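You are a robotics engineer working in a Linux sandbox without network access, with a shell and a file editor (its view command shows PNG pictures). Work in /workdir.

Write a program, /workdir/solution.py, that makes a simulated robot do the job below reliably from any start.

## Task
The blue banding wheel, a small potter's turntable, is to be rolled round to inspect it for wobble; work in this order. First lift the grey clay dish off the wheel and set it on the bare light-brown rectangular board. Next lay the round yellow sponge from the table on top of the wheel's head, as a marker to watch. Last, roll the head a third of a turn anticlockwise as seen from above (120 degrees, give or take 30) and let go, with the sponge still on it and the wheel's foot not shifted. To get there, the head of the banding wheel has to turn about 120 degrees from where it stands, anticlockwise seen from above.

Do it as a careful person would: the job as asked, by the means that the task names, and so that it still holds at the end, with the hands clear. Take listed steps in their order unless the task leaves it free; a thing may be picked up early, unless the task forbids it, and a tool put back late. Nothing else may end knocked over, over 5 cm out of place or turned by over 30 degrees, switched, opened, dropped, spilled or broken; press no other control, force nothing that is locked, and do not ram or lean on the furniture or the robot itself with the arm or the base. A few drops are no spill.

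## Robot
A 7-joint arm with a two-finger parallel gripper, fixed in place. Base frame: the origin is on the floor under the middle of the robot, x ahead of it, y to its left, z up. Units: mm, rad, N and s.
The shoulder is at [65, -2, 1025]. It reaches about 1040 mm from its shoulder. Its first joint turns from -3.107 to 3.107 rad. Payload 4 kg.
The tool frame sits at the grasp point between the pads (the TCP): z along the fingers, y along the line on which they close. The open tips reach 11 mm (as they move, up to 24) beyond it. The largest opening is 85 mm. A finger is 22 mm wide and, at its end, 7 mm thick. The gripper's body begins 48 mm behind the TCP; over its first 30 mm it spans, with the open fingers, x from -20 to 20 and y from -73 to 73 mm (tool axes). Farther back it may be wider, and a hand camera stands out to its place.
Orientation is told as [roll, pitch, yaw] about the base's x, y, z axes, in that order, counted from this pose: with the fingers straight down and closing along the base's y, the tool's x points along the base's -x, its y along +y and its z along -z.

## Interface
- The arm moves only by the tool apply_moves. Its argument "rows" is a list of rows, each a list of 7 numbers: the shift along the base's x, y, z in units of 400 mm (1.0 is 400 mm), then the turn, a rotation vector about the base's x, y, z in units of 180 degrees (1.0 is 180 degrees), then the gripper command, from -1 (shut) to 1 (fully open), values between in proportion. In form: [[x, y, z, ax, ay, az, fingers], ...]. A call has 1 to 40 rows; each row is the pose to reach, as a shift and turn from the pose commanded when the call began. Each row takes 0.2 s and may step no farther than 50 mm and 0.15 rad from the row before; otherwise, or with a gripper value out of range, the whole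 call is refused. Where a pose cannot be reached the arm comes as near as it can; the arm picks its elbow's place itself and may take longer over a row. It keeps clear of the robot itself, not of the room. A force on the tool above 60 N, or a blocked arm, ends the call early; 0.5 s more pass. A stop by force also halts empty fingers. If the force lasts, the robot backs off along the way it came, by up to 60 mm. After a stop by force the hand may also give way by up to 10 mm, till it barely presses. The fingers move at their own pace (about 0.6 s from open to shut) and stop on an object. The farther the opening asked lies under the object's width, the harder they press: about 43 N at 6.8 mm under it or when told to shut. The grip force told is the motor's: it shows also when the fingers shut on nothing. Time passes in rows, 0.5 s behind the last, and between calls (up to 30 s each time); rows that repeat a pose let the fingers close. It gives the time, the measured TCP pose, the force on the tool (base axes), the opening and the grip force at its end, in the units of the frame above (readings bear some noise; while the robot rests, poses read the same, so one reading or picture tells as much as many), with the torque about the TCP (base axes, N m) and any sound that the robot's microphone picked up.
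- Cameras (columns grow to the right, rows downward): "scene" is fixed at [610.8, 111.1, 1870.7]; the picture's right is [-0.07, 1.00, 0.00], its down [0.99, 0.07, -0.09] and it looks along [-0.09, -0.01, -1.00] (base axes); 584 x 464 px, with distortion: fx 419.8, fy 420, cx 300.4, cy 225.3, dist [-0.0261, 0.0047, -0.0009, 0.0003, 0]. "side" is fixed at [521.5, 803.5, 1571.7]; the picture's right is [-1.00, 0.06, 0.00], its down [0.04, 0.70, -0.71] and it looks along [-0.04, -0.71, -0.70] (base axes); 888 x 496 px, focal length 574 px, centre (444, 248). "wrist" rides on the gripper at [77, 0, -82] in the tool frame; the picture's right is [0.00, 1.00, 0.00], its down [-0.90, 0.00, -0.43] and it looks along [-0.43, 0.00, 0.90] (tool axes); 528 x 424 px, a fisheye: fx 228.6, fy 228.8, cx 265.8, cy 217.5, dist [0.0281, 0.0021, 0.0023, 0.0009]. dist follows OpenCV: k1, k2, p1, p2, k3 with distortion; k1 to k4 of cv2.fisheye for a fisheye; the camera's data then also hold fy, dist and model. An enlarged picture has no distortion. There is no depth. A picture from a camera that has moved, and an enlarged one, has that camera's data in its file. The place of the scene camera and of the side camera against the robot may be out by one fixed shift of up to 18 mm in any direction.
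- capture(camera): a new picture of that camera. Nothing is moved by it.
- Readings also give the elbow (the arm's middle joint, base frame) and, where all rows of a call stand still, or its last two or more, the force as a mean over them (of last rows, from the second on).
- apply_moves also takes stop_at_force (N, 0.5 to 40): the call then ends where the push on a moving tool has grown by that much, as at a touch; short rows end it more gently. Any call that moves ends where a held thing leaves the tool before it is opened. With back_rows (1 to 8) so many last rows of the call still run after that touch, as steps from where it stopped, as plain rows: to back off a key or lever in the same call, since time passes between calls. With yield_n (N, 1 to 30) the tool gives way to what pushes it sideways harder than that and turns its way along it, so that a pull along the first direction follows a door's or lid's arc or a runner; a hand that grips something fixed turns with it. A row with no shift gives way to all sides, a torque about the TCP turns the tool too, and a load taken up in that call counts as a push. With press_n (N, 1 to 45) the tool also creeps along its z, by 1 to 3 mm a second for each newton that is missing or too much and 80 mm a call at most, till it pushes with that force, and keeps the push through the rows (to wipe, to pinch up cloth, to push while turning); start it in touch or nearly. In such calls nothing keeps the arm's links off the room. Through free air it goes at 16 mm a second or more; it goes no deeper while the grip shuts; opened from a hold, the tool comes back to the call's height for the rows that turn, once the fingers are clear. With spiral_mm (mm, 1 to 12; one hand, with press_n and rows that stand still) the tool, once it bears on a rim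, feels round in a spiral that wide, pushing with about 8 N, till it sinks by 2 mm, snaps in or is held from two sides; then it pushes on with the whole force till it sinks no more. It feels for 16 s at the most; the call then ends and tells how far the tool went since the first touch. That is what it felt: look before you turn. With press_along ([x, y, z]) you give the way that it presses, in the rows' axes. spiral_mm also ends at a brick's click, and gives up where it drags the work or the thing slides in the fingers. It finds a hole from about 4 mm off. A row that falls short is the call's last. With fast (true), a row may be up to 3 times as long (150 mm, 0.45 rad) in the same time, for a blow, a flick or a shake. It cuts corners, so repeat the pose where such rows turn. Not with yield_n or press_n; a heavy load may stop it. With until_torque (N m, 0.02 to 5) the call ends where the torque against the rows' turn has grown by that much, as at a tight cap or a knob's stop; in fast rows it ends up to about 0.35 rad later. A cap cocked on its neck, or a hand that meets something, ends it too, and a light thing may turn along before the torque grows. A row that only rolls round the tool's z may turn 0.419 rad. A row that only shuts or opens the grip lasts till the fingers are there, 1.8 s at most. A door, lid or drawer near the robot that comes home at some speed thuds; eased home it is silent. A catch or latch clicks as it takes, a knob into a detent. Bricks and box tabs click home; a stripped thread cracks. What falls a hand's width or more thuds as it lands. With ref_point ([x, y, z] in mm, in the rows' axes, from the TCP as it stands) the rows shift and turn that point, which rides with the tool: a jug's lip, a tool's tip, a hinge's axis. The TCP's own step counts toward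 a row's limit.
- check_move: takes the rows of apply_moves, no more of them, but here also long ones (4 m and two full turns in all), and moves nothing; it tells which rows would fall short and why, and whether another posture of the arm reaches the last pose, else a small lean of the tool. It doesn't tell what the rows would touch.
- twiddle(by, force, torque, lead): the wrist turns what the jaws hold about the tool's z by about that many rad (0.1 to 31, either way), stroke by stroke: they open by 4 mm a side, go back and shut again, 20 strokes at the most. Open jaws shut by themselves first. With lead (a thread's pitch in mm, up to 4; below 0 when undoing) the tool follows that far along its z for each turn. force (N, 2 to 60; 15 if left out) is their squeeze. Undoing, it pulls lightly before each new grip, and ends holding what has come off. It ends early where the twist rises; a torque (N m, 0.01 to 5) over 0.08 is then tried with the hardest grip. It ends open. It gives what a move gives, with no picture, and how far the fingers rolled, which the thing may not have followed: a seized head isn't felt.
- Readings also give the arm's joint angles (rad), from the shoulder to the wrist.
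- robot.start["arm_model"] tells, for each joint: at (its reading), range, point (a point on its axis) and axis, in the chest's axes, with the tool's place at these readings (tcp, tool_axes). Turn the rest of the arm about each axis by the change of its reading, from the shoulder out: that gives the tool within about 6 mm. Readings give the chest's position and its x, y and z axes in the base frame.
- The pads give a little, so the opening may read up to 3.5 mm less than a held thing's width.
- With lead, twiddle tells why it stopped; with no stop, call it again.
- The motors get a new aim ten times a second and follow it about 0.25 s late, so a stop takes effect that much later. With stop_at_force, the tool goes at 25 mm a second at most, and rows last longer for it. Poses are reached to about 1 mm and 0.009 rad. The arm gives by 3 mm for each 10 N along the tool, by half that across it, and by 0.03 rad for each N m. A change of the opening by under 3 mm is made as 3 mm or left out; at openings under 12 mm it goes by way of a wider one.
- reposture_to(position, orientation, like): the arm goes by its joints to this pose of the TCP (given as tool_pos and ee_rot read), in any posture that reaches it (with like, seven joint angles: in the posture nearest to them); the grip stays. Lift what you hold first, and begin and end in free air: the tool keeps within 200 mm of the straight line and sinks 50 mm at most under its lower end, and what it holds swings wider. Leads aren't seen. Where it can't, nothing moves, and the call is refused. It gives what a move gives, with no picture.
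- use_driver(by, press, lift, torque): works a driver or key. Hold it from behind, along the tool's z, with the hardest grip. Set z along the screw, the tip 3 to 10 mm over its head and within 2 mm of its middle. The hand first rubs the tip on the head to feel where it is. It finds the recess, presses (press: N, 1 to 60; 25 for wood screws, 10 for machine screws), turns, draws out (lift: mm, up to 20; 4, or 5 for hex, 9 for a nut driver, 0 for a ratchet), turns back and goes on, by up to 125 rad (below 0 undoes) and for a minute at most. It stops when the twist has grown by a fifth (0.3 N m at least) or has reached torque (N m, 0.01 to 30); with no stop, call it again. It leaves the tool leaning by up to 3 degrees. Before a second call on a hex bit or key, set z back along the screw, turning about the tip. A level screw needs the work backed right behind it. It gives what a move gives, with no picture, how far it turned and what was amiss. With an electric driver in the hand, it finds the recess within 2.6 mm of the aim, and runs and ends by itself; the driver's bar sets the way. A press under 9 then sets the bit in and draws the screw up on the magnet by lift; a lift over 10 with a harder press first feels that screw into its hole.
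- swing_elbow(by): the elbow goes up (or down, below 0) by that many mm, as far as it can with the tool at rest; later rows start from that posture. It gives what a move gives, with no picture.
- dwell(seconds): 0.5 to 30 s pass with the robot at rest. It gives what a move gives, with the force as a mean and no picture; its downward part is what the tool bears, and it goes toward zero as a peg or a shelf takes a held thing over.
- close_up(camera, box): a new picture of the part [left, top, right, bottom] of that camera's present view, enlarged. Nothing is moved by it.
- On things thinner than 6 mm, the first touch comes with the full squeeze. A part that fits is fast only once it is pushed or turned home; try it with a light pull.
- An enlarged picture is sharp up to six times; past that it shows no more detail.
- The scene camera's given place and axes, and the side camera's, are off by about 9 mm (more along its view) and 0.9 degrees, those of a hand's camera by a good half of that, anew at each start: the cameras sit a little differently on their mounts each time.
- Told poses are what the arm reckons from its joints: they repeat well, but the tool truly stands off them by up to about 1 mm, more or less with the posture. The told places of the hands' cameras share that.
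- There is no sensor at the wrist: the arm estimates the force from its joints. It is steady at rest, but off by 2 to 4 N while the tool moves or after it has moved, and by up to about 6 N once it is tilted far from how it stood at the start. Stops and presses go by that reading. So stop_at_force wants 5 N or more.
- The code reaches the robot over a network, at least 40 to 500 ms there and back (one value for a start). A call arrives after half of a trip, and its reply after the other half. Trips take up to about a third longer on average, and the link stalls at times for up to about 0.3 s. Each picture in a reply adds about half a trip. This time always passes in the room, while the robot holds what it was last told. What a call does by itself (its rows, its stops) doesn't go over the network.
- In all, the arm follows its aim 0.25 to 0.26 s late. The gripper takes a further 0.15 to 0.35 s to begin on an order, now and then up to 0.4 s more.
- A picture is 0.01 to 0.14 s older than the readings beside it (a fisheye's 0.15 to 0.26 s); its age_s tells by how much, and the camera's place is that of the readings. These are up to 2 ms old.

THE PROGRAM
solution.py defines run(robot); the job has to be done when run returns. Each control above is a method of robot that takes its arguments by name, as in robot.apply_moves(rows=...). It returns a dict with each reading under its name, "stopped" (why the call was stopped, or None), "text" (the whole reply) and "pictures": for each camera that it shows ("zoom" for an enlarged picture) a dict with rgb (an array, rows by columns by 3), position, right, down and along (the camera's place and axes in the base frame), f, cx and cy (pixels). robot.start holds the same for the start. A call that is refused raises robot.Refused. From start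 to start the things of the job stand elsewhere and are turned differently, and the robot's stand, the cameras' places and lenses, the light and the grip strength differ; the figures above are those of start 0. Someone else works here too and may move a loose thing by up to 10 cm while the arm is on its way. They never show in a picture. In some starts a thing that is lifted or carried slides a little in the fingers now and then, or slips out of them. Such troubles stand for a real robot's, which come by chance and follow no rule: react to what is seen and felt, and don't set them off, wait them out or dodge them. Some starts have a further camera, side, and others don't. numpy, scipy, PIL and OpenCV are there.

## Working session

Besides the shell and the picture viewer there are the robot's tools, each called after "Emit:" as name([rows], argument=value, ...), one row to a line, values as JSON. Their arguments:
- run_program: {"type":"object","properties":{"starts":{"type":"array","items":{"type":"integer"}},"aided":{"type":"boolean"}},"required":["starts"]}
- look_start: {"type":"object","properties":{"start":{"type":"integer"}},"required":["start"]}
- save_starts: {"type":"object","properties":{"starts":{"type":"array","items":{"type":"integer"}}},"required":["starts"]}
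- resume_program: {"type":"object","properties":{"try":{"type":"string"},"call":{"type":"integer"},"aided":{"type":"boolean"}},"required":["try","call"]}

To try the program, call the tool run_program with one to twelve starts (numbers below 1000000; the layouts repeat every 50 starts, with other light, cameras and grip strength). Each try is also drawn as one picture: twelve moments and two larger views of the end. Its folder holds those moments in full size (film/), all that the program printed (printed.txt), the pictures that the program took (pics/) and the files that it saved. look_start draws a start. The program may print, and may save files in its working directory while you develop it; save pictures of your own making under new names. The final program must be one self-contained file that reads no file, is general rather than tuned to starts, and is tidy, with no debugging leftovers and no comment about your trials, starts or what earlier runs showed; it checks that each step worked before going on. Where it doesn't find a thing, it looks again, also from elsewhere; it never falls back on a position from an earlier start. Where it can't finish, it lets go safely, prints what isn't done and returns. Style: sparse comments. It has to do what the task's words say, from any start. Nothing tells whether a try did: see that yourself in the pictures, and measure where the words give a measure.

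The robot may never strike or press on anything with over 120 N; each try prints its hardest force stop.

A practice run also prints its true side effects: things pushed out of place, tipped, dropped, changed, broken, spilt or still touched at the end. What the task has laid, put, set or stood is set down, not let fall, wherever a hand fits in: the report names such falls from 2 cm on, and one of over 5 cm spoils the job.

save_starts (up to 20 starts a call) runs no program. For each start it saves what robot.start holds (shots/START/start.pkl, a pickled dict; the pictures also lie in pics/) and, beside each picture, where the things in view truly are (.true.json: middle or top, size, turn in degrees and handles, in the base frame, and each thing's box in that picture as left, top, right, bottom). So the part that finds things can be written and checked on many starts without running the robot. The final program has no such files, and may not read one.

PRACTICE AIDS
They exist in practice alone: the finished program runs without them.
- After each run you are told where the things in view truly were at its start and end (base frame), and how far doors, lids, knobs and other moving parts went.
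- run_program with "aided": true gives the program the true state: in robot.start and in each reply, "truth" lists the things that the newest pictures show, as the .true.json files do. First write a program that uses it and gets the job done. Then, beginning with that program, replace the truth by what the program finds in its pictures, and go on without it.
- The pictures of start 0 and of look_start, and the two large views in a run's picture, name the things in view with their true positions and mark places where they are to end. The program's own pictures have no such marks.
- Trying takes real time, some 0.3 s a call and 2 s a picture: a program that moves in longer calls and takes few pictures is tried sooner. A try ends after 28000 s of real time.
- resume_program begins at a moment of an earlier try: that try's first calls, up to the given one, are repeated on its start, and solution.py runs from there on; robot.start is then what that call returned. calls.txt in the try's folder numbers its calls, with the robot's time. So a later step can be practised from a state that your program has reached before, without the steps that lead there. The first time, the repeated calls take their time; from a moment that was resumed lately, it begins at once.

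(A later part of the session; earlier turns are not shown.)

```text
   TRUTH t2 [446.0, 71.0, 799.0] 0 [446.0, 73.0, 783.0] [800.0, 337.0, 898.0] [799.0, 315.0, 871.0] 121.7
go t 104.1 pos [784.4, 235.6, 921.2] rot [0.002, 0.693, -2.742] F [1.0, 0.9, 0.4] T [0.15, 0.23, -0.2] gap 0.0 17.9 q [0.19, 0.794, -0.173, 1.332, 0.122, 0.337, 0.03] stop None None
   TRUTH t3 [446.0, 71.0, 799.0] 0 [446.0, 73.0, 783.0] [800.0, 337.0, 898.0] [799.0, 315.0, 871.0] 120.4
go t 106.1 pos [698.0, 272.3, 1009.4] rot [-0.002, 0.695, -2.737] F [1.1, 0.0, -0.7] T [0.15, 0.0, 0.01] gap 84.8 0.0 q [0.333, 0.538, -0.103, 1.496, 0.124, 0.417, -0.093] stop None None
   TRUTH t4 [446.0, 71.0, 799.0] 0 [446.0, 73.0, 783.0] [800.0, 337.0, 898.0] [799.0, 315.0, 871.0] 120.4
   TRUTH sc4 [446.0, 71.0, 799.0] 0 [446.0, 73.0, 783.0] [800.0, 337.0, 898.0] [799.0, 315.0, 871.0] 120.4

start 4: the program ran to its end; ended at 105 s after 72 calls; force stops 0; side effects: none; picture: runs/005_start4/film.png
truly, at the start (base frame, mm): clay dish middle [528.0, 415.0, 892.0], turned -90.0 degrees; spare board middle [341.0, 69.0, 783.0], turned 79.0 degrees; round sponge middle [781.0, -20.0, 798.0]; banding wheel top [528.0, 415.0, 880.0], turned -90.0 degrees; head of the banding wheel middle [528.0, 415.0, 871.0], turned to -0.0 degrees (shut 0.0, open 360.0)
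truly, at the end (base frame, mm): clay dish middle [341.0, 68.0, 799.0], turned -80.0 degrees; spare board middle [341.0, 69.0, 783.0], turned 79.0 degrees; round sponge middle [521.0, 436.0, 898.0]; banding wheel top [528.0, 415.0, 880.0], turned 29.0 degrees; head of the banding wheel middle [528.0, 415.0, 871.0], turned to 118.8 degrees (shut 0.0, open 360.0); banding wheel middle [528.0, 415.0, 811.0], turned -90.0 degrees; rolling pin middle [653.0, 172.0, 801.0], turned 44.0 degrees; left table drawer middle [475.0, 140.0, 674.0], slid to 0.0 (shut 0.0, open 330.0)
truly, parts that move: head of the banding wheel turns from 0 (shut) to 360 (open) degrees: -0 at the start, -0 to 120.1 on the way, 118.8 at the end; left table drawer slides from 0 (shut) to 330 (open) mm: 0 at the start, 0 to 0 on the way, 0 at the end; lever of the tile press turns from 0 (shut) to 88 (open) degrees: -0 at the start, -0 to -0 on the way, -0 at the end; lifting knob of the tile press slides from 0 (shut) to 10 (open) mm: -0 at the start, -0 to -0 on the way, -0 at the end
.0] [528.0, 415.0, 871.0] 0.7
go t 86.1 pos [446.0, 342.4, 1010.1] rot [0.0, 0.699, -2.421] F [1.8, -0.4, 1.3] T [-0.22, 0.18, -0.03] gap 85.2 0.1 q [0.665, 0.166, -0.068, 2.065, 0.068, 0.213, -0.066] stop None None
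   TRUTH p4 [341.0, 68.0, 799.0] 0 [341.0, 69.0, 783.0] [550.0, 411.0, 898.0] [528.0, 415.0, 871.0] 0.7
go t 88.7 pos [449.0, 434.9, 920.9] rot [0.0, 0.7, -2.41] F [-0.2, 0.2, 2.2] T [-0.18, 0.05, 0.05] gap 0.0 18.8 q [1.068, 0.464, 0.236, 2.004, 0.131, -0.009, -0.293] stop None None
   TRUTH t0 [341.0, 68.0, 799.0] 0 [341.0, 69.0, 783.0] [550.0, 411.0, 898.0] [528.0, 415.0, 871.0] 0.7
go t 91.9 pos [449.4, 435.4, 905.4] rot [0.002, 0.693, -2.417] F [0.2, 0.2, 1.3] T [-0.19, 0.01, 0.04] gap 0.0 16.6 q [1.086, 0.499, 0.255, 2.009, 0.117, -0.04, -0.298] stop stopped in row 11: the force on the tool changed by as much as was asked; the commanded pose now lies on the row's line, as far along as the tool got None
   TRUTH t1 [341.0, 68.0, 799.0] 0 [341.0, 69.0, 783.0] [550.0, 411.0, 898.0] [528.0, 415.0, 871.0] 0.7
turn t 100.5 pos [538.8, 335.3, 905.0] rot [-0.007, 0.702, -2.417] F [-1.0, -0.4, 6.6] T [-0.27, -0.24, 0.01] gap 0.0 16.6 q [0.391, 0.511, -0.209, 2.004, 0.422, -0.061, -0.241] stop None None
t: 100.5
tool_pos: [538.8, 335.3, 905.0]
ee_rot: [-0.007, 0.702, -2.417]
ft_force: [-1.0, -0.4, 6.6]
mean force: [-1.03, -0.4, 6.32]
ft_torque: [-0.27, -0.24, 0.01]
finger_gap: 0.0
finger_force: 16.6
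joint angles: [0.391, 0.511, -0.209, 2.004, 0.422, -0.061, -0.241]
elbow: [251.8, 72.9, 1392.0]
joints allow a turn about the tool's z of: [4.712, -4.363]
chest position: [-0.1, 0.1, 1024.7]
chest axes: [[1.0, 0.0, 0.0001], [0.0, 1.0, 0.0001], [-0.0001, -0.0001, 1.0]]
   TRUTH t2 [341.0, 68.0, 799.0] 0 [341.0, 69.0, 783.0] [521.0, 436.0, 898.0] [528.0, 415.0, 871.0] 120.1
go t 102.4 pos [538.8, 334.2, 922.1] rot [0.004, 0.697, -2.415] F [1.0, -0.4, 0.9] T [-0.2, 0.1, 0.05] gap 0.0 18.6 q [0.365, 0.478, -0.251, 1.983, 0.422, 0.007, -0.243] stop None None
   TRUTH t3 [341.0, 68.0, 799.0] 0 [341.0, 69.0, 783.0] [521.0, 436.0, 898.0] [528.0, 415.0, 871.0] 118.8
go t 104.3 pos [445.8, 342.9, 1009.8] rot [0.005, 0.693, -2.415] F [0.3, -0.7, 1.1] T [-0.07, -0.04, -0.01] gap 84.8 0.1 q [0.447, 0.183, -0.325, 2.053, 0.332, 0.234, -0.318] stop None None
   TRUTH t4 [341.0, 68.0, 799.0] 0 [341.0, 69.0, 783.0] [521.0, 436.0, 898.0] [528.0, 415.0, 871.0] 118.8
   TRUTH sc4 [341.0, 68.0, 799.0] 0 [341.0, 69.0, 783.0] [521.0, 436.0, 898.0] [528.0, 415.0, 871.0] 118.8

start 5: the program ran to its end; ended at 101 s after 72 calls; force stops 0; side effects: none; picture: runs/005_start5/film.png
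truly, at the start (base frame, mm): clay dish middle [725.0, 315.0, 892.0], turned -90.0 degrees; spare board middle [442.0, 58.0, 783.0], turned 148.0 degrees; round sponge middle [831.0, -120.0, 798.0]; banding wheel top [725.0, 315.0, 880.0], turned -90.0 degrees; head of the banding wheel middle [725.0, 315.0, 871.0], turned to -0.0 degrees (shut 0.0, open 360.0)
truly, at the end (base frame, mm): clay dish middle [440.0, 66.0, 799.0], turned -80.0 degrees; spare board middle [442.0, 58.0, 783.0], turned 148.0 degrees; round sponge middle [727.0, 339.0, 898.0]; banding wheel top [725.0, 315.0, 880.0], turned 30.0 degrees; head of the banding wheel middle [725.0, 315.0, 871.0], turned to 119.9 degrees (shut 0.0, open 360.0); banding wheel middle [725.0, 315.0, 811.0], turned -90.0 degrees; rolling pin middle [850.0, 72.0, 801.0], turned 44.0 degrees; lever of the tile press middle [957.0, 495.0, 834.0], turned to -0.0 degrees (shut 0.0, open 88.0)
truly, parts that move: head of the banding wheel turns from 0 (shut) to 360 (open) degrees: -0 at the start, -0 to 120.7 on the way, 119.9 at the end; lever of the tile press turns from 0 (shut) to 88 (open) degrees: -0 at the start, -0 to -0 on the way, -0 at the end; lifting knob of the tile press slides from 0 (shut) to 10 (open) mm: -0 at the start, -0 to -0 on the way, -0 at the end
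.0, 783.0] [746.0, 302.0, 898.0] [725.0, 315.0, 871.0] 1.4
go t 82.2 pos [626.3, 268.5, 1009.7] rot [0.001, 0.7, -2.7] F [0.4, -1.1, 0.3] T [0.1, 0.28, 0.34] gap 85.1 0.0 q [0.403, 0.394, -0.052, 1.737, 0.079, 0.312, -0.07] stop None None
   TRUTH p4 [440.0, 66.0, 799.0] 0 [442.0, 58.0, 783.0] [746.0, 302.0, 898.0] [725.0, 315.0, 871.0] 1.4
go t 84.7 pos [654.4, 356.5, 920.3] rot [-0.006, 0.697, -2.702] F [-0.6, 0.1, 0.0] T [0.06, -0.06, -0.01] gap 0.0 32.3 q [0.646, 0.649, 0.11, 1.62, 0.105, 0.185, -0.236] stop None None
   TRUTH t0 [440.0, 66.0, 799.0] 0 [442.0, 58.0, 783.0] [746.0, 302.0, 898.0] [725.0, 315.0, 871.0] 1.4
go t 87.9 pos [654.6, 357.3, 904.8] rot [0.005, 0.702, -2.695] F [0.8, -2.4, 0.9] T [0.24, 0.29, 0.42] gap 0.0 31.9 q [0.663, 0.675, 0.131, 1.639, 0.105, 0.138, -0.243] stop stopped in row 11: the force on the tool changed by as much as was asked; the commanded pose now lies on the row's line, as far along as the tool got None
   TRUTH t1 [440.0, 66.0, 799.0] 0 [442.0, 58.0, 783.0] [746.0, 302.0, 898.0] [725.0, 315.0, 871.0] 1.3
turn t 96.4 pos [713.4, 235.4, 905.1] rot [0.003, 0.703, -2.693] F [-0.1, 0.5, 6.4] T [0.09, 0.05, 0.23] gap 0.0 29.9 q [0.178, 0.691, -0.201, 1.627, 0.204, 0.14, -0.033] stop None None
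t: 96.4
tool_pos: [713.4, 235.4, 905.1]
ee_rot: [0.003, 0.703, -2.693]
ft_force: [-0.1, 0.5, 6.4]
mean force: [-0.1, 0.4, 6.54]
ft_torque: [0.09, 0.05, 0.23]
finger_gap: 0.0
finger_force: 29.9
joint angles: [0.178, 0.691, -0.201, 1.627, 0.204, 0.14, -0.033]
elbow: [324.0, 41.9, 1349.9]
joints allow a turn about the tool's z of: [4.363, -4.014]
chest position: [-0.1, 0.2, 1024.8]
chest axes: [[1.0, 0.0, 0.0002], [0.0, 1.0, 0.0], [-0.0002, 0.0, 1.0]]
   TRUTH t2 [440.0, 66.0, 799.0] 0 [442.0, 58.0, 783.0] [726.0, 339.0, 898.0] [725.0, 315.0, 871.0] 120.7
go t 98.3 pos [711.8, 234.2, 919.4] rot [0.004, 0.691, -2.705] F [0.4, -2.3, -1.2] T [0.42, 0.1, 0.37] gap 0.0 32.2 q [0.183, 0.665, -0.201, 1.609, 0.197, 0.194, -0.04] stop None None
   TRUTH t3 [440.0, 66.0, 799.0] 0 [442.0, 58.0, 783.0] [727.0, 339.0, 898.0] [725.0, 315.0, 871.0] 119.9
go t 100.0 pos [625.8, 268.6, 1010.7] rot [0.001, 0.697, -2.698] F [1.6, -1.3, 1.6] T [0.23, 0.49, 0.18] gap 84.7 0.1 q [0.344, 0.398, -0.136, 1.731, 0.182, 0.323, -0.157] stop None None
   TRUTH t4 [440.0, 66.0, 799.0] 0 [442.0, 58.0, 783.0] [727.0, 339.0, 898.0] [725.0, 315.0, 871.0] 119.9
   TRUTH sc4 [440.0, 66.0, 799.0] 0 [442.0, 58.0, 783.0] [727.0, 339.0, 898.0] [725.0, 315.0, 871.0] 119.9

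start 6: the program ran to its end; ended at 89 s after 72 calls; force stops 0; side effects: none; picture: runs/005_start6/film.png
truly, at the start (base frame, mm): clay dish middle [737.0, 415.0, 892.0], turned -90.0 degrees; spare board middle [401.0, 290.0, 783.0], turned 136.0 degrees; round sponge middle [831.0, -20.0, 798.0]; banding wheel top [737.0, 415.0, 880.0], turned -90.0 degrees; head of the banding wheel middle [737.0, 415.0, 871.0], turned to -0.0 degrees (shut 0.0, open 360.0)
truly, at the end (base frame, mm): clay dish middle [400.0, 290.0, 799.0], turned -81.0 degrees; spare board middle [401.0, 290.0, 783.0], turned 136.0 degrees; round sponge middle [734.0, 438.0, 898.0]; banding wheel top [737.0, 415.0, 880.0], turned 29.0 degrees; head of the banding wheel middle [737.0, 415.0, 871.0], turned to 119.3 degrees (shut 0.0, open 360.0); banding wheel middle [737.0, 415.0, 811.0], turned -90.0 degrees; rolling pin middle [861.0, 172.0, 801.0], turned 44.0 degrees; lever of the tile press middle [957.0, 595.0, 834.0], turned to -0.0 degrees (shut 0.0, open 88.0)
truly, parts that move: head of the banding wheel turns from 0 (shut) to 360 (open) degrees: -0 at the start, -0.5 to 120.2 on the way, 119.3 at the end; lever of the tile press turns from 0 (shut) to 88 (open) degrees: -0 at the start, -0 to -0 on the way, -0 at the end; left table drawer slides from 0 (shut) to 330 (open) mm: 0 at the start, 0 to 0 on the way, 0 at the end; lifting knob of the tile press slides from 0 (shut) to 10 (open) mm: -0 at the start, -0 to -0 on the way, -0 at the end
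0] [758.0, 407.0, 898.0] [737.0, 415.0, 871.0] 0.4
go t 72.4 pos [643.7, 357.3, 1010.3] rot [-0.002, 0.7, -2.592] F [1.6, 3.1, -1.2] T [0.14, 0.24, -0.03] gap 85.2 0.2 q [0.501, 0.515, -0.068, 1.536, 0.077, 0.393, -0.058] stop None None
   TRUTH p4 [400.0, 290.0, 799.0] 0 [401.0, 290.0, 783.0] [758.0, 407.0, 898.0] [737.0, 415.0, 871.0] 0.4
go t 74.5 pos [663.0, 449.2, 920.7] rot [0.0, 0.693, -2.59] F [2.3, 1.8, -0.2] T [0.18, 0.24, 0.02] gap 0.0 22.5 q [0.709, 0.763, 0.068, 1.381, 0.106, 0.312, -0.213] stop None None
   TRUTH t0 [400.0, 290.0, 799.0] 0 [401.0, 290.0, 783.0] [758.0, 407.0, 898.0] [737.0, 415.0, 871.0] 0.4
go t 77.5 pos [662.9, 449.6, 905.3] rot [-0.002, 0.702, -2.592] F [1.7, 1.7, 0.3] T [0.23, 0.27, -0.04] gap 0.0 18.2 q [0.714, 0.782, 0.077, 1.405, 0.106, 0.26, -0.22] stop stopped in row 11: the force on the tool changed by as much as was asked; the commanded pose now lies on the row's line, as far along as the tool got None
   TRUTH t1 [400.0, 290.0, 799.0] 0 [401.0, 290.0, 783.0] [758.0, 406.0, 898.0] [737.0, 415.0, 871.0] 0.1
turn t 85.8 pos [733.9, 335.9, 905.2] rot [-0.002, 0.712, -2.59] F [1.7, 2.8, 6.0] T [0.08, 0.42, 0.05] gap 0.0 18.1 q [0.319, 0.796, -0.192, 1.407, 0.157, 0.243, 0.01] stop None None
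t: 85.8
tool_pos: [733.9, 335.9, 905.2]
ee_rot: [-0.002, 0.712, -2.59]
ft_force: [1.7, 2.8, 6.0]
mean force: [1.61, 2.83, 5.93]
ft_torque: [0.08, 0.42, 0.05]
finger_gap: 0.0
finger_force: 18.1
joint angles: [0.319, 0.796, -0.192, 1.407, 0.157, 0.243, 0.01]
elbow: [346.1, 89.0, 1320.1]
joints allow a turn about the tool's z of: [4.189, -3.84]
chest position: [-0.2, -0.0, 1024.8]
chest axes: [[1.0, 0.0, 0.0001], [0.0, 1.0, 0.0], [-0.0001, 0.0, 1.0]]
   TRUTH t2 [400.0, 290.0, 799.0] 0 [401.0, 290.0, 783.0] [734.0, 438.0, 898.0] [737.0, 415.0, 871.0] 120.2
go t 87.5 pos [733.8, 334.4, 918.9] rot [0.007, 0.69, -2.594] F [1.1, 1.7, -0.3] T [0.15, 0.19, -0.06] gap 0.0 22.3 q [0.332, 0.778, -0.18, 1.372, 0.155, 0.314, 0.0] stop None None
   TRUTH t3 [400.0, 290.0, 799.0] 0 [401.0, 290.0, 783.0] [734.0, 438.0, 898.0] [737.0, 415.0, 871.0] 119.3
go t 89.0 pos [642.8, 357.3, 1010.6] rot [-0.003, 0.696, -2.592] F [0.7, 2.4, -1.0] T [0.1, 0.17, -0.02] gap 85.2 0.0 q [0.464, 0.517, -0.124, 1.532, 0.15, 0.403, -0.115] stop None None
   TRUTH t4 [400.0, 290.0, 799.0] 0 [401.0, 290.0, 783.0] [734.0, 438.0, 898.0] [737.0, 415.0, 871.0] 119.3
   TRUTH sc4 [400.0, 290.0, 799.0] 0 [401.0, 290.0, 783.0] [734.0, 438.0, 898.0] [737.0, 415.0, 871.0] 119.3

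start 7: the program ran to its end; ended at 99 s after 72 calls; force stops 0; side effects: none; picture: runs/005_start7/film.png
truly, at the start (base frame, mm): clay dish middle [669.0, 365.0, 892.0], turned -90.0 degrees; spare board middle [508.0, 128.0, 783.0], turned -1.0 degrees; round sponge middle [881.0, -70.0, 798.0]; banding wheel top [669.0, 365.0, 880.0], turned -90.0 degrees; head of the banding wheel middle [669.0, 365.0, 871.0], turned to -0.0 degrees (shut 0.0, open 360.0); clay scrap middle [729.0, -126.0, 783.0], turned -90.0 degrees
truly, at the end (base frame, mm): clay dish middle [508.0, 126.0, 799.0], turned -80.0 degrees; spare board middle [508.0, 128.0, 783.0], turned -1.0 degrees; round sponge middle [667.0, 387.0, 898.0]; banding wheel top [669.0, 365.0, 880.0], turned 31.0 degrees; head of the banding wheel middle [669.0, 365.0, 871.0], turned to 121.0 degrees (shut 0.0, open 360.0); banding wheel middle [669.0, 365.0, 811.0], turned -90.0 degrees; rolling pin middle [793.0, 122.0, 801.0], turned 44.0 degrees
truly, parts that move: head of the banding wheel turns from 0 (shut) to 360 (open) degrees: -0 at the start, -0 to 121.6 on the way, 121 at the end; lever of the tile press turns from 0 (shut) to 88 (open) degrees: -0 at the start, -0 to -0 on the way, -0 at the end; lifting knob of the tile press slides from 0 (shut) to 10 (open) mm: -0 at the start, -0 to -0 on the way, -0 at the end
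69.0, 365.0, 871.0] 1.6
go t 80.3 pos [574.2, 309.0, 1009.5] rot [0.001, 0.702, -2.601] F [-1.0, -1.2, -0.4] T [0.4, -0.07, -0.12] gap 85.3 0.0 q [0.508, 0.34, -0.04, 1.824, 0.054, 0.278, -0.047] stop None None
   TRUTH p4 [508.0, 126.0, 799.0] 0 [508.0, 128.0, 783.0] [689.0, 356.0, 898.0] [669.0, 365.0, 871.0] 1.6
go t 82.4 pos [596.3, 399.2, 922.0] rot [0.0, 0.696, -2.601] F [-0.2, -0.4, 1.5] T [0.14, 0.03, -0.25] gap 0.0 16.8 q [0.775, 0.604, 0.143, 1.71, 0.082, 0.141, -0.222] stop None None
   TRUTH t0 [508.0, 126.0, 799.0] 0 [508.0, 128.0, 783.0] [689.0, 356.0, 898.0] [669.0, 365.0, 871.0] 1.6
go t 85.8 pos [596.2, 400.1, 905.3] rot [-0.002, 0.701, -2.602] F [-1.0, -2.8, -0.5] T [0.52, -0.27, 0.12] gap 0.0 16.5 q [0.775, 0.632, 0.147, 1.73, 0.079, 0.091, -0.223] stop stopped in row 11: the force on the tool changed by as much as was asked; the commanded pose now lies on the row's line, as far along as the tool got None
   TRUTH t1 [508.0, 126.0, 799.0] 0 [508.0, 128.0, 783.0] [689.0, 355.0, 898.0] [669.0, 365.0, 871.0] 0.6
turn t 94.3 pos [665.3, 285.3, 905.5] rot [-0.002, 0.711, -2.599] F [-0.7, -2.4, 6.7] T [0.47, -0.13, 0.18] gap 0.0 11.8 q [0.253, 0.648, -0.213, 1.726, 0.225, 0.075, -0.051] stop None None
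t: 94.3
tool_pos: [665.3, 285.3, 905.5]
ee_rot: [-0.002, 0.711, -2.599]
ft_force: [-0.7, -2.4, 6.7]
mean force: [-0.94, -2.39, 6.25]
ft_torque: [0.47, -0.13, 0.18]
finger_gap: 0.0
finger_force: 11.8
joint angles: [0.253, 0.648, -0.213, 1.726, 0.225, 0.075, -0.051]
elbow: [305.9, 58.0, 1360.9]
joints allow a turn about the tool's z of: [4.363, -4.189]
chest position: [-0.0, 0.0, 1024.8]
chest axes: [[1.0, 0.0, 0.0002], [0.0, 1.0, 0.0], [-0.0002, 0.0, 1.0]]
   TRUTH t2 [508.0, 126.0, 799.0] 0 [508.0, 128.0, 783.0] [667.0, 387.0, 898.0] [669.0, 365.0, 871.0] 121.6
go t 96.3 pos [665.2, 283.4, 920.3] rot [0.003, 0.691, -2.604] F [-1.4, -2.5, -2.4] T [0.73, -0.27, -0.12] gap 0.0 16.9 q [0.255, 0.621, -0.215, 1.696, 0.218, 0.15, -0.056] stop None None
   TRUTH t3 [508.0, 126.0, 799.0] 0 [508.0, 128.0, 783.0] [667.0, 387.0, 898.0] [669.0, 365.0, 871.0] 121.0
go t 98.0 pos [575.4, 308.0, 1008.8] rot [0.0, 0.695, -2.6] F [-0.2, -1.0, -0.4] T [0.29, -0.18, -0.08] gap 85.3 0.0 q [0.415, 0.349, -0.155, 1.815, 0.188, 0.29, -0.164] stop None None
   TRUTH t4 [508.0, 126.0, 799.0] 0 [508.0, 128.0, 783.0] [667.0, 387.0, 898.0] [669.0, 365.0, 871.0] 121.0
   TRUTH sc4 [508.0, 126.0, 799.0] 0 [508.0, 128.0, 783.0] [667.0, 387.0, 898.0] [669.0, 365.0, 871.0] 121.0

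start 8: the program ran to its end; ended at 98 s after 72 calls; force stops 0; side effects: none; picture: runs/005_start8/film.png
truly, at the start (base frame, mm): clay dish middle [829.0, 265.0, 892.0], turned -90.0 degrees; spare board middle [443.0, -39.0, 783.0], turned -8.0 degrees; round sponge middle [831.0, -170.0, 798.0]; banding wheel top [829.0, 265.0, 880.0], turned -90.0 degrees; head of the banding wheel middle [829.0, 265.0, 871.0], turned to -0.0 degrees (shut 0.0, open 360.0)
truly, at the end (base frame, mm): clay dish middle [440.0, -34.0, 799.0], turned -73.0 degrees; spare board middle [443.0, -39.0, 783.0], turned -8.0 degrees; round sponge middle [833.0, 288.0, 898.0]; banding wheel top [829.0, 265.0, 880.0], turned 27.0 degrees; head of the banding wheel middle [829.0, 265.0, 871.0], turned to 117.4 degrees (shut 0.0, open 360.0); banding wheel middle [829.0, 265.0, 811.0], turned -90.0 degrees; lever of the tile press middle [957.0, 445.0, 834.0], turned to -0.0 degrees (shut 0.0, open 88.0); rolling pin middle [953.0, 22.0, 801.0], turned 44.0 degrees; lifting knob of the tile press middle [1000.0, 416.0, 809.0], slid to -0.0 (shut 0.0, open 10.0)
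truly, parts that move: head of the banding wheel turns from 0 (shut) to 360 (open) degrees: -0 at the start, -1.1 to 118.5 on the way, 117.4 at the end; lever of the tile press turns from 0 (shut) to 88 (open) degrees: -0 at the start, -0 to -0 on the way, -0 at the end; lifting knob of the tile press slides from 0 (shut) to 10 (open) mm: -0 at the start, -0 to -0 on the way, -0 at the end
829.0, 265.0, 871.0] -0.6
go t 80.4 pos [725.4, 230.2, 1011.2] rot [-0.009, 0.7, -2.812] F [-1.6, 3.2, 1.5] T [-0.39, -0.05, -0.3] gap 84.9 0.1 q [0.284, 0.555, -0.07, 1.461, 0.07, 0.428, -0.049] stop None None
   TRUTH p4 [440.0, -34.0, 799.0] 0 [443.0, -39.0, 783.0] [847.0, 251.0, 898.0] [829.0, 265.0, 871.0] -0.6
go t 82.8 pos [763.9, 314.3, 920.3] rot [0.005, 0.696, -2.803] F [-0.8, 2.1, 1.1] T [-0.22, -0.03, -0.12] gap 0.0 22.9 q [0.482, 0.801, 0.061, 1.302, 0.101, 0.349, -0.199] stop None None
   TRUTH t0 [440.0, -34.0, 799.0] 0 [443.0, -39.0, 783.0] [847.0, 251.0, 898.0] [829.0, 265.0, 871.0] -0.6
go t 85.7 pos [763.9, 314.7, 905.3] rot [0.003, 0.703, -2.808] F [-2.4, 4.7, 3.6] T [-0.57, -0.02, -0.33] gap 0.0 18.3 q [0.489, 0.82, 0.073, 1.323, 0.101, 0.304, -0.211] stop stopped in row 10: the force on the tool changed by as much as was asked; the commanded pose now lies on the row's line, as far along as the tool got None
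   TRUTH t1 [440.0, -34.0, 799.0] 0 [443.0, -39.0, 783.0] [847.0, 250.0, 898.0] [829.0, 265.0, 871.0] -1.0
turn t 94.0 pos [808.3, 186.9, 905.4] rot [0.004, 0.707, -2.808] F [-1.3, 3.6, 6.2] T [-0.65, 0.1, -0.28] gap 0.0 18.4 q [0.122, 0.831, -0.173, 1.323, 0.136, 0.293, 0.024] stop None None
t: 94.0
tool_pos: [808.3, 186.9, 905.4]
ee_rot: [0.004, 0.707, -2.808]
ft_force: [-1.3, 3.6, 6.2]
mean force: [-1.21, 3.93, 6.32]
ft_torque: [-0.65, 0.1, -0.28]
finger_gap: 0.0
finger_force: 18.4
joint angles: [0.122, 0.831, -0.173, 1.323, 0.136, 0.293, 0.024]
elbow: [368.0, 32.0, 1309.0]
joints allow a turn about the tool's z of: [4.014, -3.84]
chest position: [-0.0, -0.0, 1024.9]
chest axes: [[1.0, 0.0, 0.0001], [0.0, 1.0, 0.0], [-0.0001, 0.0, 1.0]]
   TRUTH t2 [440.0, -34.0, 799.0] 0 [443.0, -39.0, 783.0] [833.0, 288.0, 898.0] [829.0, 265.0, 871.0] 118.5
go t 95.8 pos [808.0, 187.1, 922.3] rot [0.0, 0.691, -2.812] F [-0.9, 2.0, -0.7] T [-0.29, -0.2, -0.11] gap 0.0 22.8 q [0.119, 0.813, -0.182, 1.286, 0.131, 0.365, 0.028] stop None None
   TRUTH t3 [440.0, -34.0, 799.0] 0 [443.0, -39.0, 783.0] [833.0, 288.0, 898.0] [829.0, 265.0, 871.0] 117.4
go t 97.5 pos [725.4, 228.9, 1009.8] rot [-0.004, 0.702, -2.812] F [-2.8, 0.7, 0.3] T [-0.08, -0.14, -0.09] gap 85.2 0.0 q [0.26, 0.559, -0.108, 1.464, 0.133, 0.422, -0.099] stop None None
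   TRUTH t4 [440.0, -34.0, 799.0] 0 [443.0, -39.0, 783.0] [833.0, 288.0, 898.0] [829.0, 265.0, 871.0] 117.4
   TRUTH sc4 [440.0, -34.0, 799.0] 0 [443.0, -39.0, 783.0] [833.0, 288.0, 898.0] [829.0, 265.0, 871.0] 117.4

start 9: the program ran to its end; ended at 118 s after 72 calls; force stops 0; side effects: none; picture: runs/005_start9/film.png
truly, at the start (base frame, mm): clay dish middle [525.0, 365.0, 892.0], turned -90.0 degrees; spare board middle [343.0, -84.0, 783.0], turned -74.0 degrees; round sponge middle [781.0, -70.0, 798.0]; banding wheel top [525.0, 365.0, 880.0], turned -90.0 degrees; head of the banding wheel middle [525.0, 365.0, 871.0], turned to -0.0 degrees (shut 0.0, open 360.0)
truly, at the end (base frame, mm): clay dish middle [343.0, -84.0, 799.0], turned -90.0 degrees; spare board middle [343.0, -84.0, 783.0], turned -74.0 degrees; round sponge middle [521.0, 388.0, 898.0]; banding wheel top [525.0, 365.0, 880.0], turned 29.0 degrees; head of the banding wheel middle [525.0, 365.0, 871.0], turned to 119.3 degrees (shut 0.0, open 360.0); banding wheel middle [525.0, 365.0, 811.0], turned -90.0 degrees; rolling pin middle [649.0, 122.0, 801.0], turned 44.0 degrees
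truly, parts that move: head of the banding wheel turns from 0 (shut) to 360 (open) degrees: -0 at the start, -0.1 to 120.9 on the way, 119.3 at the end; lever of the tile press turns from 0 (shut) to 88 (open) degrees: -0 at the start, -0 to -0 on the way, -0 at the end; lifting knob of the tile press slides from 0 (shut) to 10 (open) mm: -0 at the start, -0 to -0 on the way, -0 at the end
.0] 0.5
go t 97.1 pos [438.6, 297.8, 1010.1] rot [0.007, 0.702, -2.473] F [-2.0, -0.5, -2.3] T [0.37, -0.15, -0.08] gap 85.3 0.0 q [0.604, 0.091, -0.068, 2.161, 0.07, 0.188, -0.068] stop None None
   TRUTH p4 [343.0, -84.0, 799.0] 0 [343.0, -84.0, 783.0] [547.0, 358.0, 898.0] [525.0, 365.0, 871.0] 0.5
go t 99.7 pos [447.5, 390.3, 920.0] rot [-0.002, 0.695, -2.477] F [-1.3, -1.7, -2.2] T [0.49, -0.42, -0.02] gap 0.0 36.3 q [1.098, 0.415, 0.321, 2.105, 0.227, -0.049, -0.415] stop None None
   TRUTH t0 [343.0, -84.0, 799.0] 0 [343.0, -84.0, 783.0] [547.0, 358.0, 898.0] [525.0, 365.0, 871.0] 0.5
go t 103.1 pos [448.0, 389.9, 905.3] rot [-0.003, 0.7, -2.478] F [-2.0, 0.2, 0.0] T [0.15, -0.43, -0.21] gap 0.0 36.2 q [1.1, 0.452, 0.328, 2.126, 0.218, -0.108, -0.412] stop stopped in row 11: the force on the tool changed by as much as was asked; the commanded pose now lies on the row's line, as far along as the tool got None
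   TRUTH t1 [343.0, -84.0, 799.0] 0 [343.0, -84.0, 783.0] [547.0, 358.0, 898.0] [525.0, 365.0, 871.0] 0.5
turn t 111.9 pos [531.9, 285.2, 905.2] rot [-0.005, 0.711, -2.475] F [-2.7, -0.4, 6.2] T [0.31, -0.26, -0.01] gap 0.0 35.5 q [0.393, 0.452, -0.096, 2.117, 0.654, -0.155, -0.478] stop None None
t: 111.9
tool_pos: [531.9, 285.2, 905.2]
ee_rot: [-0.005, 0.711, -2.475]
ft_force: [-2.7, -0.4, 6.2]
mean force: [-2.83, -0.3, 5.81]
ft_torque: [0.31, -0.26, -0.01]
finger_gap: 0.0
finger_force: 35.5
joint angles: [0.393, 0.452, -0.096, 2.117, 0.654, -0.155, -0.478]
elbow: [230.9, 65.1, 1404.1]
joints allow a turn about the tool's z of: [4.712, -4.363]
chest position: [-0.1, -0.0, 1024.8]
chest axes: [[1.0, 0.0, 0.0001], [0.0, 1.0, 0.0], [-0.0001, 0.0, 1.0]]
   TRUTH t2 [343.0, -84.0, 799.0] 0 [343.0, -84.0, 783.0] [520.0, 388.0, 898.0] [525.0, 365.0, 871.0] 120.9
go t 114.2 pos [531.0, 283.9, 920.6] rot [0.005, 0.687, -2.477] F [-1.5, 0.8, -1.4] T [0.19, -0.3, -0.22] gap 0.0 35.4 q [0.314, 0.421, -0.211, 2.084, 0.681, -0.042, -0.504] stop None None
   TRUTH t3 [343.0, -84.0, 799.0] 0 [343.0, -84.0, 783.0] [521.0, 388.0, 898.0] [525.0, 365.0, 871.0] 119.3
go t 116.5 pos [438.8, 296.6, 1010.0] rot [0.002, 0.7, -2.475] F [-0.3, -0.2, -3.1] T [0.38, -0.25, -0.1] gap 84.7 0.0 q [0.061, 0.131, -0.656, 2.143, 0.45, 0.215, -0.424] stop None None
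   TRUTH t4 [343.0, -84.0, 799.0] 0 [343.0, -84.0, 783.0] [521.0, 388.0, 898.0] [525.0, 365.0, 871.0] 119.3
   TRUTH sc4 [343.0, -84.0, 799.0] 0 [343.0, -84.0, 783.0] [521.0, 388.0, 898.0] [525.0, 365.0, 871.0] 119.3

start 10: the program ran to its end; ended at 126 s after 72 calls; force stops 0; side effects: none; picture: runs/005_start10/film.png
truly, at the start (base frame, mm): clay dish middle [650.0, 390.0, 892.0], turned -90.0 degrees; spare board middle [419.0, 2.0, 783.0], turned -155.0 degrees; round sponge middle [831.0, -120.0, 798.0]; banding wheel top [650.0, 390.0, 880.0], turned -90.0 degrees; head of the banding wheel middle [650.0, 390.0, 871.0], turned to -0.0 degrees (shut 0.0, open 360.0); clay scrap middle [679.0, -176.0, 783.0], turned -90.0 degrees; clay scrap middle [707.0, -155.0, 792.0], turned -87.0 degrees; clay scrap middle [720.0, -153.0, 783.0], turned -90.0 degrees
truly, at the end (base frame, mm): clay dish middle [418.0, 3.0, 799.0], turned -79.0 degrees; spare board middle [419.0, 2.0, 783.0], turned -155.0 degrees; round sponge middle [647.0, 412.0, 898.0]; banding wheel top [650.0, 390.0, 880.0], turned 31.0 degrees; head of the banding wheel middle [650.0, 390.0, 871.0], turned to 121.4 degrees (shut 0.0, open 360.0); banding wheel middle [650.0, 390.0, 811.0], turned -90.0 degrees; rolling pin middle [774.0, 147.0, 801.0], turned 44.0 degrees
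truly, parts that move: head of the banding wheel turns from 0 (shut) to 360 (open) degrees: -0 at the start, -0 to 123.1 on the way, 121.4 at the end; lever of the tile press turns from 0 (shut) to 88 (open) degrees: -0 at the start, -0 to -0 on the way, -0 at the end; lifting knob of the tile press slides from 0 (shut) to 10 (open) mm: -0 at the start, -0 to -0 on the way, -0 at the end
 [671.0, 382.0, 898.0] [650.0, 390.0, 871.0] 2.9
go t 101.7 pos [558.9, 329.8, 1009.6] rot [0.007, 0.7, -2.552] F [-0.2, -0.5, 0.4] T [0.06, 0.17, 0.01] gap 85.2 0.1 q [0.522, 0.337, -0.08, 1.827, 0.112, 0.279, -0.096] stop None None
   TRUTH p4 [418.0, 3.0, 799.0] 0 [419.0, 2.0, 783.0] [671.0, 382.0, 898.0] [650.0, 390.0, 871.0] 2.9
go t 105.3 pos [573.9, 421.7, 920.2] rot [-0.002, 0.695, -2.557] F [-0.5, -1.0, 0.9] T [0.04, 0.01, 0.05] gap 0.0 22.7 q [0.813, 0.6, 0.129, 1.721, 0.15, 0.138, -0.288] stop None None
   TRUTH t0 [418.0, 3.0, 799.0] 0 [419.0, 2.0, 783.0] [671.0, 382.0, 898.0] [650.0, 390.0, 871.0] 2.9
go t 109.3 pos [574.7, 422.2, 905.6] rot [-0.004, 0.703, -2.558] F [-0.4, -1.3, 1.1] T [0.07, 0.0, 0.13] gap 0.0 18.0 q [0.82, 0.625, 0.141, 1.744, 0.147, 0.08, -0.293] stop stopped in row 11: the force on the tool changed by as much as was asked; the commanded pose now lies on the row's line, as far along as the tool got None
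   TRUTH t1 [418.0, 3.0, 799.0] 0 [419.0, 2.0, 783.0] [671.0, 382.0, 898.0] [650.0, 390.0, 871.0] 3.0
turn t 118.6 pos [650.3, 309.6, 905.5] rot [0.002, 0.71, -2.557] F [-1.4, 0.0, 5.7] T [-0.2, -0.18, -0.04] gap 0.0 17.7 q [0.3, 0.642, -0.209, 1.735, 0.288, 0.073, -0.119] stop None None
t: 118.6
tool_pos: [650.3, 309.6, 905.5]
ee_rot: [0.002, 0.71, -2.557]
ft_force: [-1.4, 0.0, 5.7]
mean force: [-1.41, -0.03, 5.72]
ft_torque: [-0.2, -0.18, -0.04]
finger_gap: 0.0
finger_force: 17.7
joint angles: [0.3, 0.642, -0.209, 1.735, 0.288, 0.073, -0.119]
elbow: [301.0, 69.0, 1362.0]
joints allow a turn about the tool's z of: [4.363, -4.189]
chest position: [-0.3, -0.0, 1024.7]
chest axes: [[1.0, 0.0, 0.0001], [0.0, 1.0, 0.0001], [-0.0001, -0.0001, 1.0]]
   TRUTH t2 [418.0, 3.0, 799.0] 0 [419.0, 2.0, 783.0] [646.0, 412.0, 898.0] [650.0, 390.0, 871.0] 123.1
go t 121.2 pos [648.6, 308.9, 919.1] rot [0.002, 0.684, -2.559] F [-0.3, -0.2, 0.8] T [-0.05, -0.05, -0.2] gap 0.0 22.5 q [0.283, 0.621, -0.241, 1.703, 0.283, 0.155, -0.112] stop None None
   TRUTH t3 [418.0, 3.0, 799.0] 0 [419.0, 2.0, 783.0] [647.0, 412.0, 898.0] [650.0, 390.0, 871.0] 121.4
go t 123.8 pos [558.9, 329.2, 1010.7] rot [-0.002, 0.7, -2.559] F [-1.5, -1.8, -0.5] T [0.2, -0.13, -0.12] gap 85.2 0.1 q [0.433, 0.342, -0.194, 1.824, 0.248, 0.286, -0.222] stop None None
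   TRUTH t4 [418.0, 3.0, 799.0] 0 [419.0, 2.0, 783.0] [647.0, 412.0, 898.0] [650.0, 390.0, 871.0] 121.4
   TRUTH sc4 [418.0, 3.0, 799.0] 0 [419.0, 2.0, 783.0] [647.0, 412.0, 898.0] [650.0, 390.0, 871.0] 121.4

start 11: the program ran to its end; ended at 110 s after 72 calls; force stops 0; side effects: none; picture: runs/005_start11/film.png
truly, at the start (base frame, mm): clay dish middle [825.0, 365.0, 892.0], turned -90.0 degrees; spare board middle [484.0, 114.0, 783.0], turned 51.0 degrees; round sponge middle [831.0, -70.0, 798.0]; banding wheel top [825.0, 365.0, 880.0], turned -90.0 degrees; head of the banding wheel middle [825.0, 365.0, 871.0], turned to -0.0 degrees (shut 0.0, open 360.0)
truly, at the end (base frame, mm): clay dish middle [481.0, 119.0, 799.0], turned -73.0 degrees; spare board middle [484.0, 114.0, 783.0], turned 51.0 degrees; round sponge middle [824.0, 386.0, 898.0]; banding wheel top [825.0, 365.0, 880.0], turned 28.0 degrees; head of the banding wheel middle [825.0, 365.0, 871.0], turned to 118.5 degrees (shut 0.0, open 360.0); banding wheel middle [825.0, 365.0, 811.0], turned -90.0 degrees; rolling pin middle [949.0, 122.0, 801.0], turned 44.0 degrees; lever of the tile press middle [957.0, 545.0, 834.0], turned to -0.0 degrees (shut 0.0, open 88.0); lifting knob of the tile press middle [1000.0, 516.0, 809.0], slid to -0.0 (shut 0.0, open 10.0)
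truly, parts that move: head of the banding wheel turns from 0 (shut) to 360 (open) degrees: -0 at the start, -0.3 to 119.6 on the way, 118.5 at the end; lever of the tile press turns from 0 (shut) to 88 (open) degrees: -0 at the start, -0 to -0 on the way, -0 at the end; lifting knob of the tile press slides from 0 (shut) to 10 (open) mm: -0 at the start, -0 to -0 on the way, -0 at the end
 0.3
go t 89.3 pos [726.5, 318.7, 1011.2] rot [0.002, 0.698, -2.695] F [-2.4, 0.4, -0.3] T [0.04, -0.21, -0.2] gap 85.2 0.1 q [0.417, 0.632, -0.047, 1.318, 0.059, 0.494, -0.04] stop None None
   TRUTH p4 [481.0, 119.0, 799.0] 0 [484.0, 114.0, 783.0] [844.0, 356.0, 898.0] [825.0, 365.0, 871.0] 0.3
go t 92.2 pos [754.8, 405.9, 920.0] rot [0.004, 0.696, -2.691] F [-1.0, 0.4, -1.3] T [0.16, -0.08, -0.1] gap 0.0 31.4 q [0.578, 0.876, 0.051, 1.141, 0.082, 0.433, -0.173] stop None None
   TRUTH t0 [481.0, 119.0, 799.0] 0 [484.0, 114.0, 783.0] [844.0, 356.0, 898.0] [825.0, 365.0, 871.0] 0.3
go t 95.8 pos [755.4, 406.2, 905.4] rot [0.002, 0.703, -2.693] F [-1.5, 0.8, -0.9] T [-0.02, -0.11, -0.08] gap 0.0 32.4 q [0.579, 0.894, 0.056, 1.164, 0.082, 0.387, -0.178] stop stopped in row 11: the force on the tool changed by as much as was asked; the commanded pose now lies on the row's line, as far along as the tool got None
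   TRUTH t1 [481.0, 119.0, 799.0] 0 [484.0, 114.0, 783.0] [844.0, 356.0, 898.0] [825.0, 365.0, 871.0] -0.3
turn t 104.5 pos [814.0, 285.9, 905.2] rot [-0.005, 0.711, -2.701] F [-0.6, 2.1, 6.4] T [-0.05, -0.01, -0.11] gap 0.0 33.0 q [0.257, 0.906, -0.159, 1.159, 0.093, 0.379, 0.059] stop None None
t: 104.5
tool_pos: [814.0, 285.9, 905.2]
ee_rot: [-0.005, 0.711, -2.701]
ft_force: [-0.6, 2.1, 6.4]
mean force: [-0.54, 2.09, 6.41]
ft_torque: [-0.05, -0.01, -0.11]
finger_gap: 0.0
finger_force: 33.0
joint angles: [0.257, 0.906, -0.159, 1.159, 0.093, 0.379, 0.059]
elbow: [381.0, 78.9, 1285.1]
joints allow a turn about the tool's z of: [3.84, -3.665]
chest position: [-0.3, -0.0, 1024.8]
chest axes: [[1.0, 0.0, 0.0002], [0.0, 1.0, 0.0001], [-0.0002, -0.0001, 1.0]]
   TRUTH t2 [481.0, 119.0, 799.0] 0 [484.0, 114.0, 783.0] [823.0, 386.0, 898.0] [825.0, 365.0, 871.0] 119.6
go t 106.7 pos [812.8, 283.5, 917.6] rot [0.005, 0.684, -2.695] F [-1.3, -0.7, -0.5] T [0.28, -0.06, -0.1] gap 0.0 31.1 q [0.264, 0.892, -0.152, 1.122, 0.096, 0.452, 0.056] stop None None
   TRUTH t3 [481.0, 119.0, 799.0] 0 [484.0, 114.0, 783.0] [824.0, 386.0, 898.0] [825.0, 365.0, 871.0] 118.5
go t 108.8 pos [726.3, 319.1, 1010.0] rot [-0.002, 0.698, -2.698] F [-2.6, -0.4, 0.6] T [0.09, -0.12, -0.01] gap 84.9 0.0 q [0.398, 0.635, -0.084, 1.319, 0.105, 0.492, -0.077] stop None None
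   TRUTH t4 [481.0, 119.0, 799.0] 0 [484.0, 114.0, 783.0] [824.0, 386.0, 898.0] [825.0, 365.0, 871.0] 118.5
   TRUTH sc4 [481.0, 119.0, 799.0] 0 [484.0, 114.0, 783.0] [824.0, 386.0, 898.0] [825.0, 365.0, 871.0] 118.5

start 12: the program ran to its end; ended at 96 s after 72 calls; force stops 0; side effects: none; picture: runs/005_start12/film.png
truly, at the start (base frame, mm): clay dish middle [700.0, 429.0, 892.0], turned -90.0 degrees; spare board middle [445.0, -58.0, 783.0], turned -116.0 degrees; round sponge middle [881.0, -70.0, 798.0]; banding wheel top [700.0, 429.0, 880.0], turned -90.0 degrees; head of the banding wheel middle [700.0, 429.0, 871.0], turned to -0.0 degrees (shut 0.0, open 360.0); clay scrap middle [729.0, -125.0, 783.0], turned -90.0 degrees
truly, at the end (base frame, mm): clay dish middle [444.0, -56.0, 799.0], turned -80.0 degrees; spare board middle [445.0, -58.0, 783.0], turned -116.0 degrees; round sponge middle [698.0, 452.0, 898.0]; banding wheel top [700.0, 429.0, 880.0], turned 26.0 degrees; head of the banding wheel middle [700.0, 429.0, 871.0], turned to 116.4 degrees (shut 0.0, open 360.0); rolling pin middle [824.0, 186.0, 801.0], turned 44.0 degrees
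truly, parts that move: head of the banding wheel turns from 0 (shut) to 360 (open) degrees: -0 at the start, -0.3 to 121.1 on the way, 116.4 at the end; lever of the tile press turns from 0 (shut) to 88 (open) degrees: -0 at the start, -0 to -0 on the way, -0 at the end; lifting knob of the tile press slides from 0 (shut) to 10 (open) mm: -0 at the start, -0 to -0 on the way, -0 at the end
898.0] [700.0, 429.0, 871.0] 2.8
go t 78.4 pos [609.3, 369.2, 1008.7] rot [-0.002, 0.698, -2.552] F [0.9, 0.2, 2.9] T [-0.24, 0.6, -0.09] gap 85.1 0.0 q [0.534, 0.469, -0.079, 1.616, 0.099, 0.36, -0.08] stop None None
   TRUTH p4 [444.0, -56.0, 799.0] 0 [445.0, -58.0, 783.0] [722.0, 422.0, 898.0] [700.0, 429.0, 871.0] 2.8
go t 80.2 pos [624.9, 460.0, 921.8] rot [-0.003, 0.696, -2.552] F [1.0, 0.9, 0.0] T [-0.11, 0.16, -0.3] gap 0.0 26.3 q [0.754, 0.714, 0.07, 1.48, 0.129, 0.26, -0.241] stop None None
   TRUTH t0 [444.0, -56.0, 799.0] 0 [445.0, -58.0, 783.0] [722.0, 422.0, 898.0] [700.0, 429.0, 871.0] 2.8
go t 83.2 pos [625.6, 459.7, 906.0] rot [-0.002, 0.703, -2.55] F [0.8, 1.4, 2.7] T [-0.38, 0.28, -0.38] gap 0.0 21.9 q [0.764, 0.735, 0.086, 1.504, 0.129, 0.206, -0.248] stop stopped in row 11: the force on the tool changed by as much as was asked; the commanded pose now lies on the row's line, as far along as the tool got None
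   TRUTH t1 [444.0, -56.0, 799.0] 0 [445.0, -58.0, 783.0] [722.0, 422.0, 898.0] [700.0, 429.0, 871.0] 1.9
turn t 91.6 pos [699.7, 348.3, 905.9] rot [0.007, 0.708, -2.551] F [-0.8, 0.5, 6.3] T [-0.2, 0.12, -0.29] gap 0.0 21.8 q [0.358, 0.747, -0.183, 1.503, 0.195, 0.197, -0.037] stop None None
t: 91.6
tool_pos: [699.7, 348.3, 905.9]
ee_rot: [0.007, 0.708, -2.551]
ft_force: [-0.8, 0.5, 6.3]
mean force: [-0.95, 0.49, 6.09]
ft_torque: [-0.2, 0.12, -0.29]
finger_gap: 0.0
finger_force: 21.8
joint angles: [0.358, 0.747, -0.183, 1.503, 0.195, 0.197, -0.037]
elbow: [329.1, 95.1, 1334.1]
joints allow a turn about the tool's z of: [4.189, -3.84]
chest position: [-0.1, -0.0, 1024.8]
chest axes: [[1.0, 0.0, 0.0001], [0.0, 1.0, 0.0001], [-0.0001, -0.0001, 1.0]]
   TRUTH t2 [444.0, -56.0, 799.0] 0 [445.0, -58.0, 783.0] [696.0, 452.0, 898.0] [700.0, 429.0, 871.0] 121.1
go t 93.4 pos [699.8, 347.1, 920.4] rot [0.0, 0.689, -2.548] F [0.9, 0.4, -1.2] T [-0.09, 0.33, -0.25] gap 0.0 25.8 q [0.33, 0.733, -0.222, 1.47, 0.19, 0.269, -0.014] stop None None
   TRUTH t3 [444.0, -56.0, 799.0] 0 [445.0, -58.0, 783.0] [698.0, 452.0, 898.0] [700.0, 429.0, 871.0] 116.4
go t 95.1 pos [608.7, 368.0, 1010.8] rot [-0.004, 0.7, -2.555] F [0.0, -0.2, -0.6] T [-0.1, 0.07, -0.16] gap 85.1 0.0 q [0.492, 0.468, -0.14, 1.618, 0.18, 0.363, -0.152] stop None None
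   TRUTH t4 [444.0, -56.0, 799.0] 0 [445.0, -58.0, 783.0] [698.0, 452.0, 898.0] [700.0, 429.0, 871.0] 116.4
   TRUTH sc4 [444.0, -56.0, 799.0] 0 [445.0, -58.0, 783.0] [698.0, 452.0, 898.0] [700.0, 429.0, 871.0] 116.4
```

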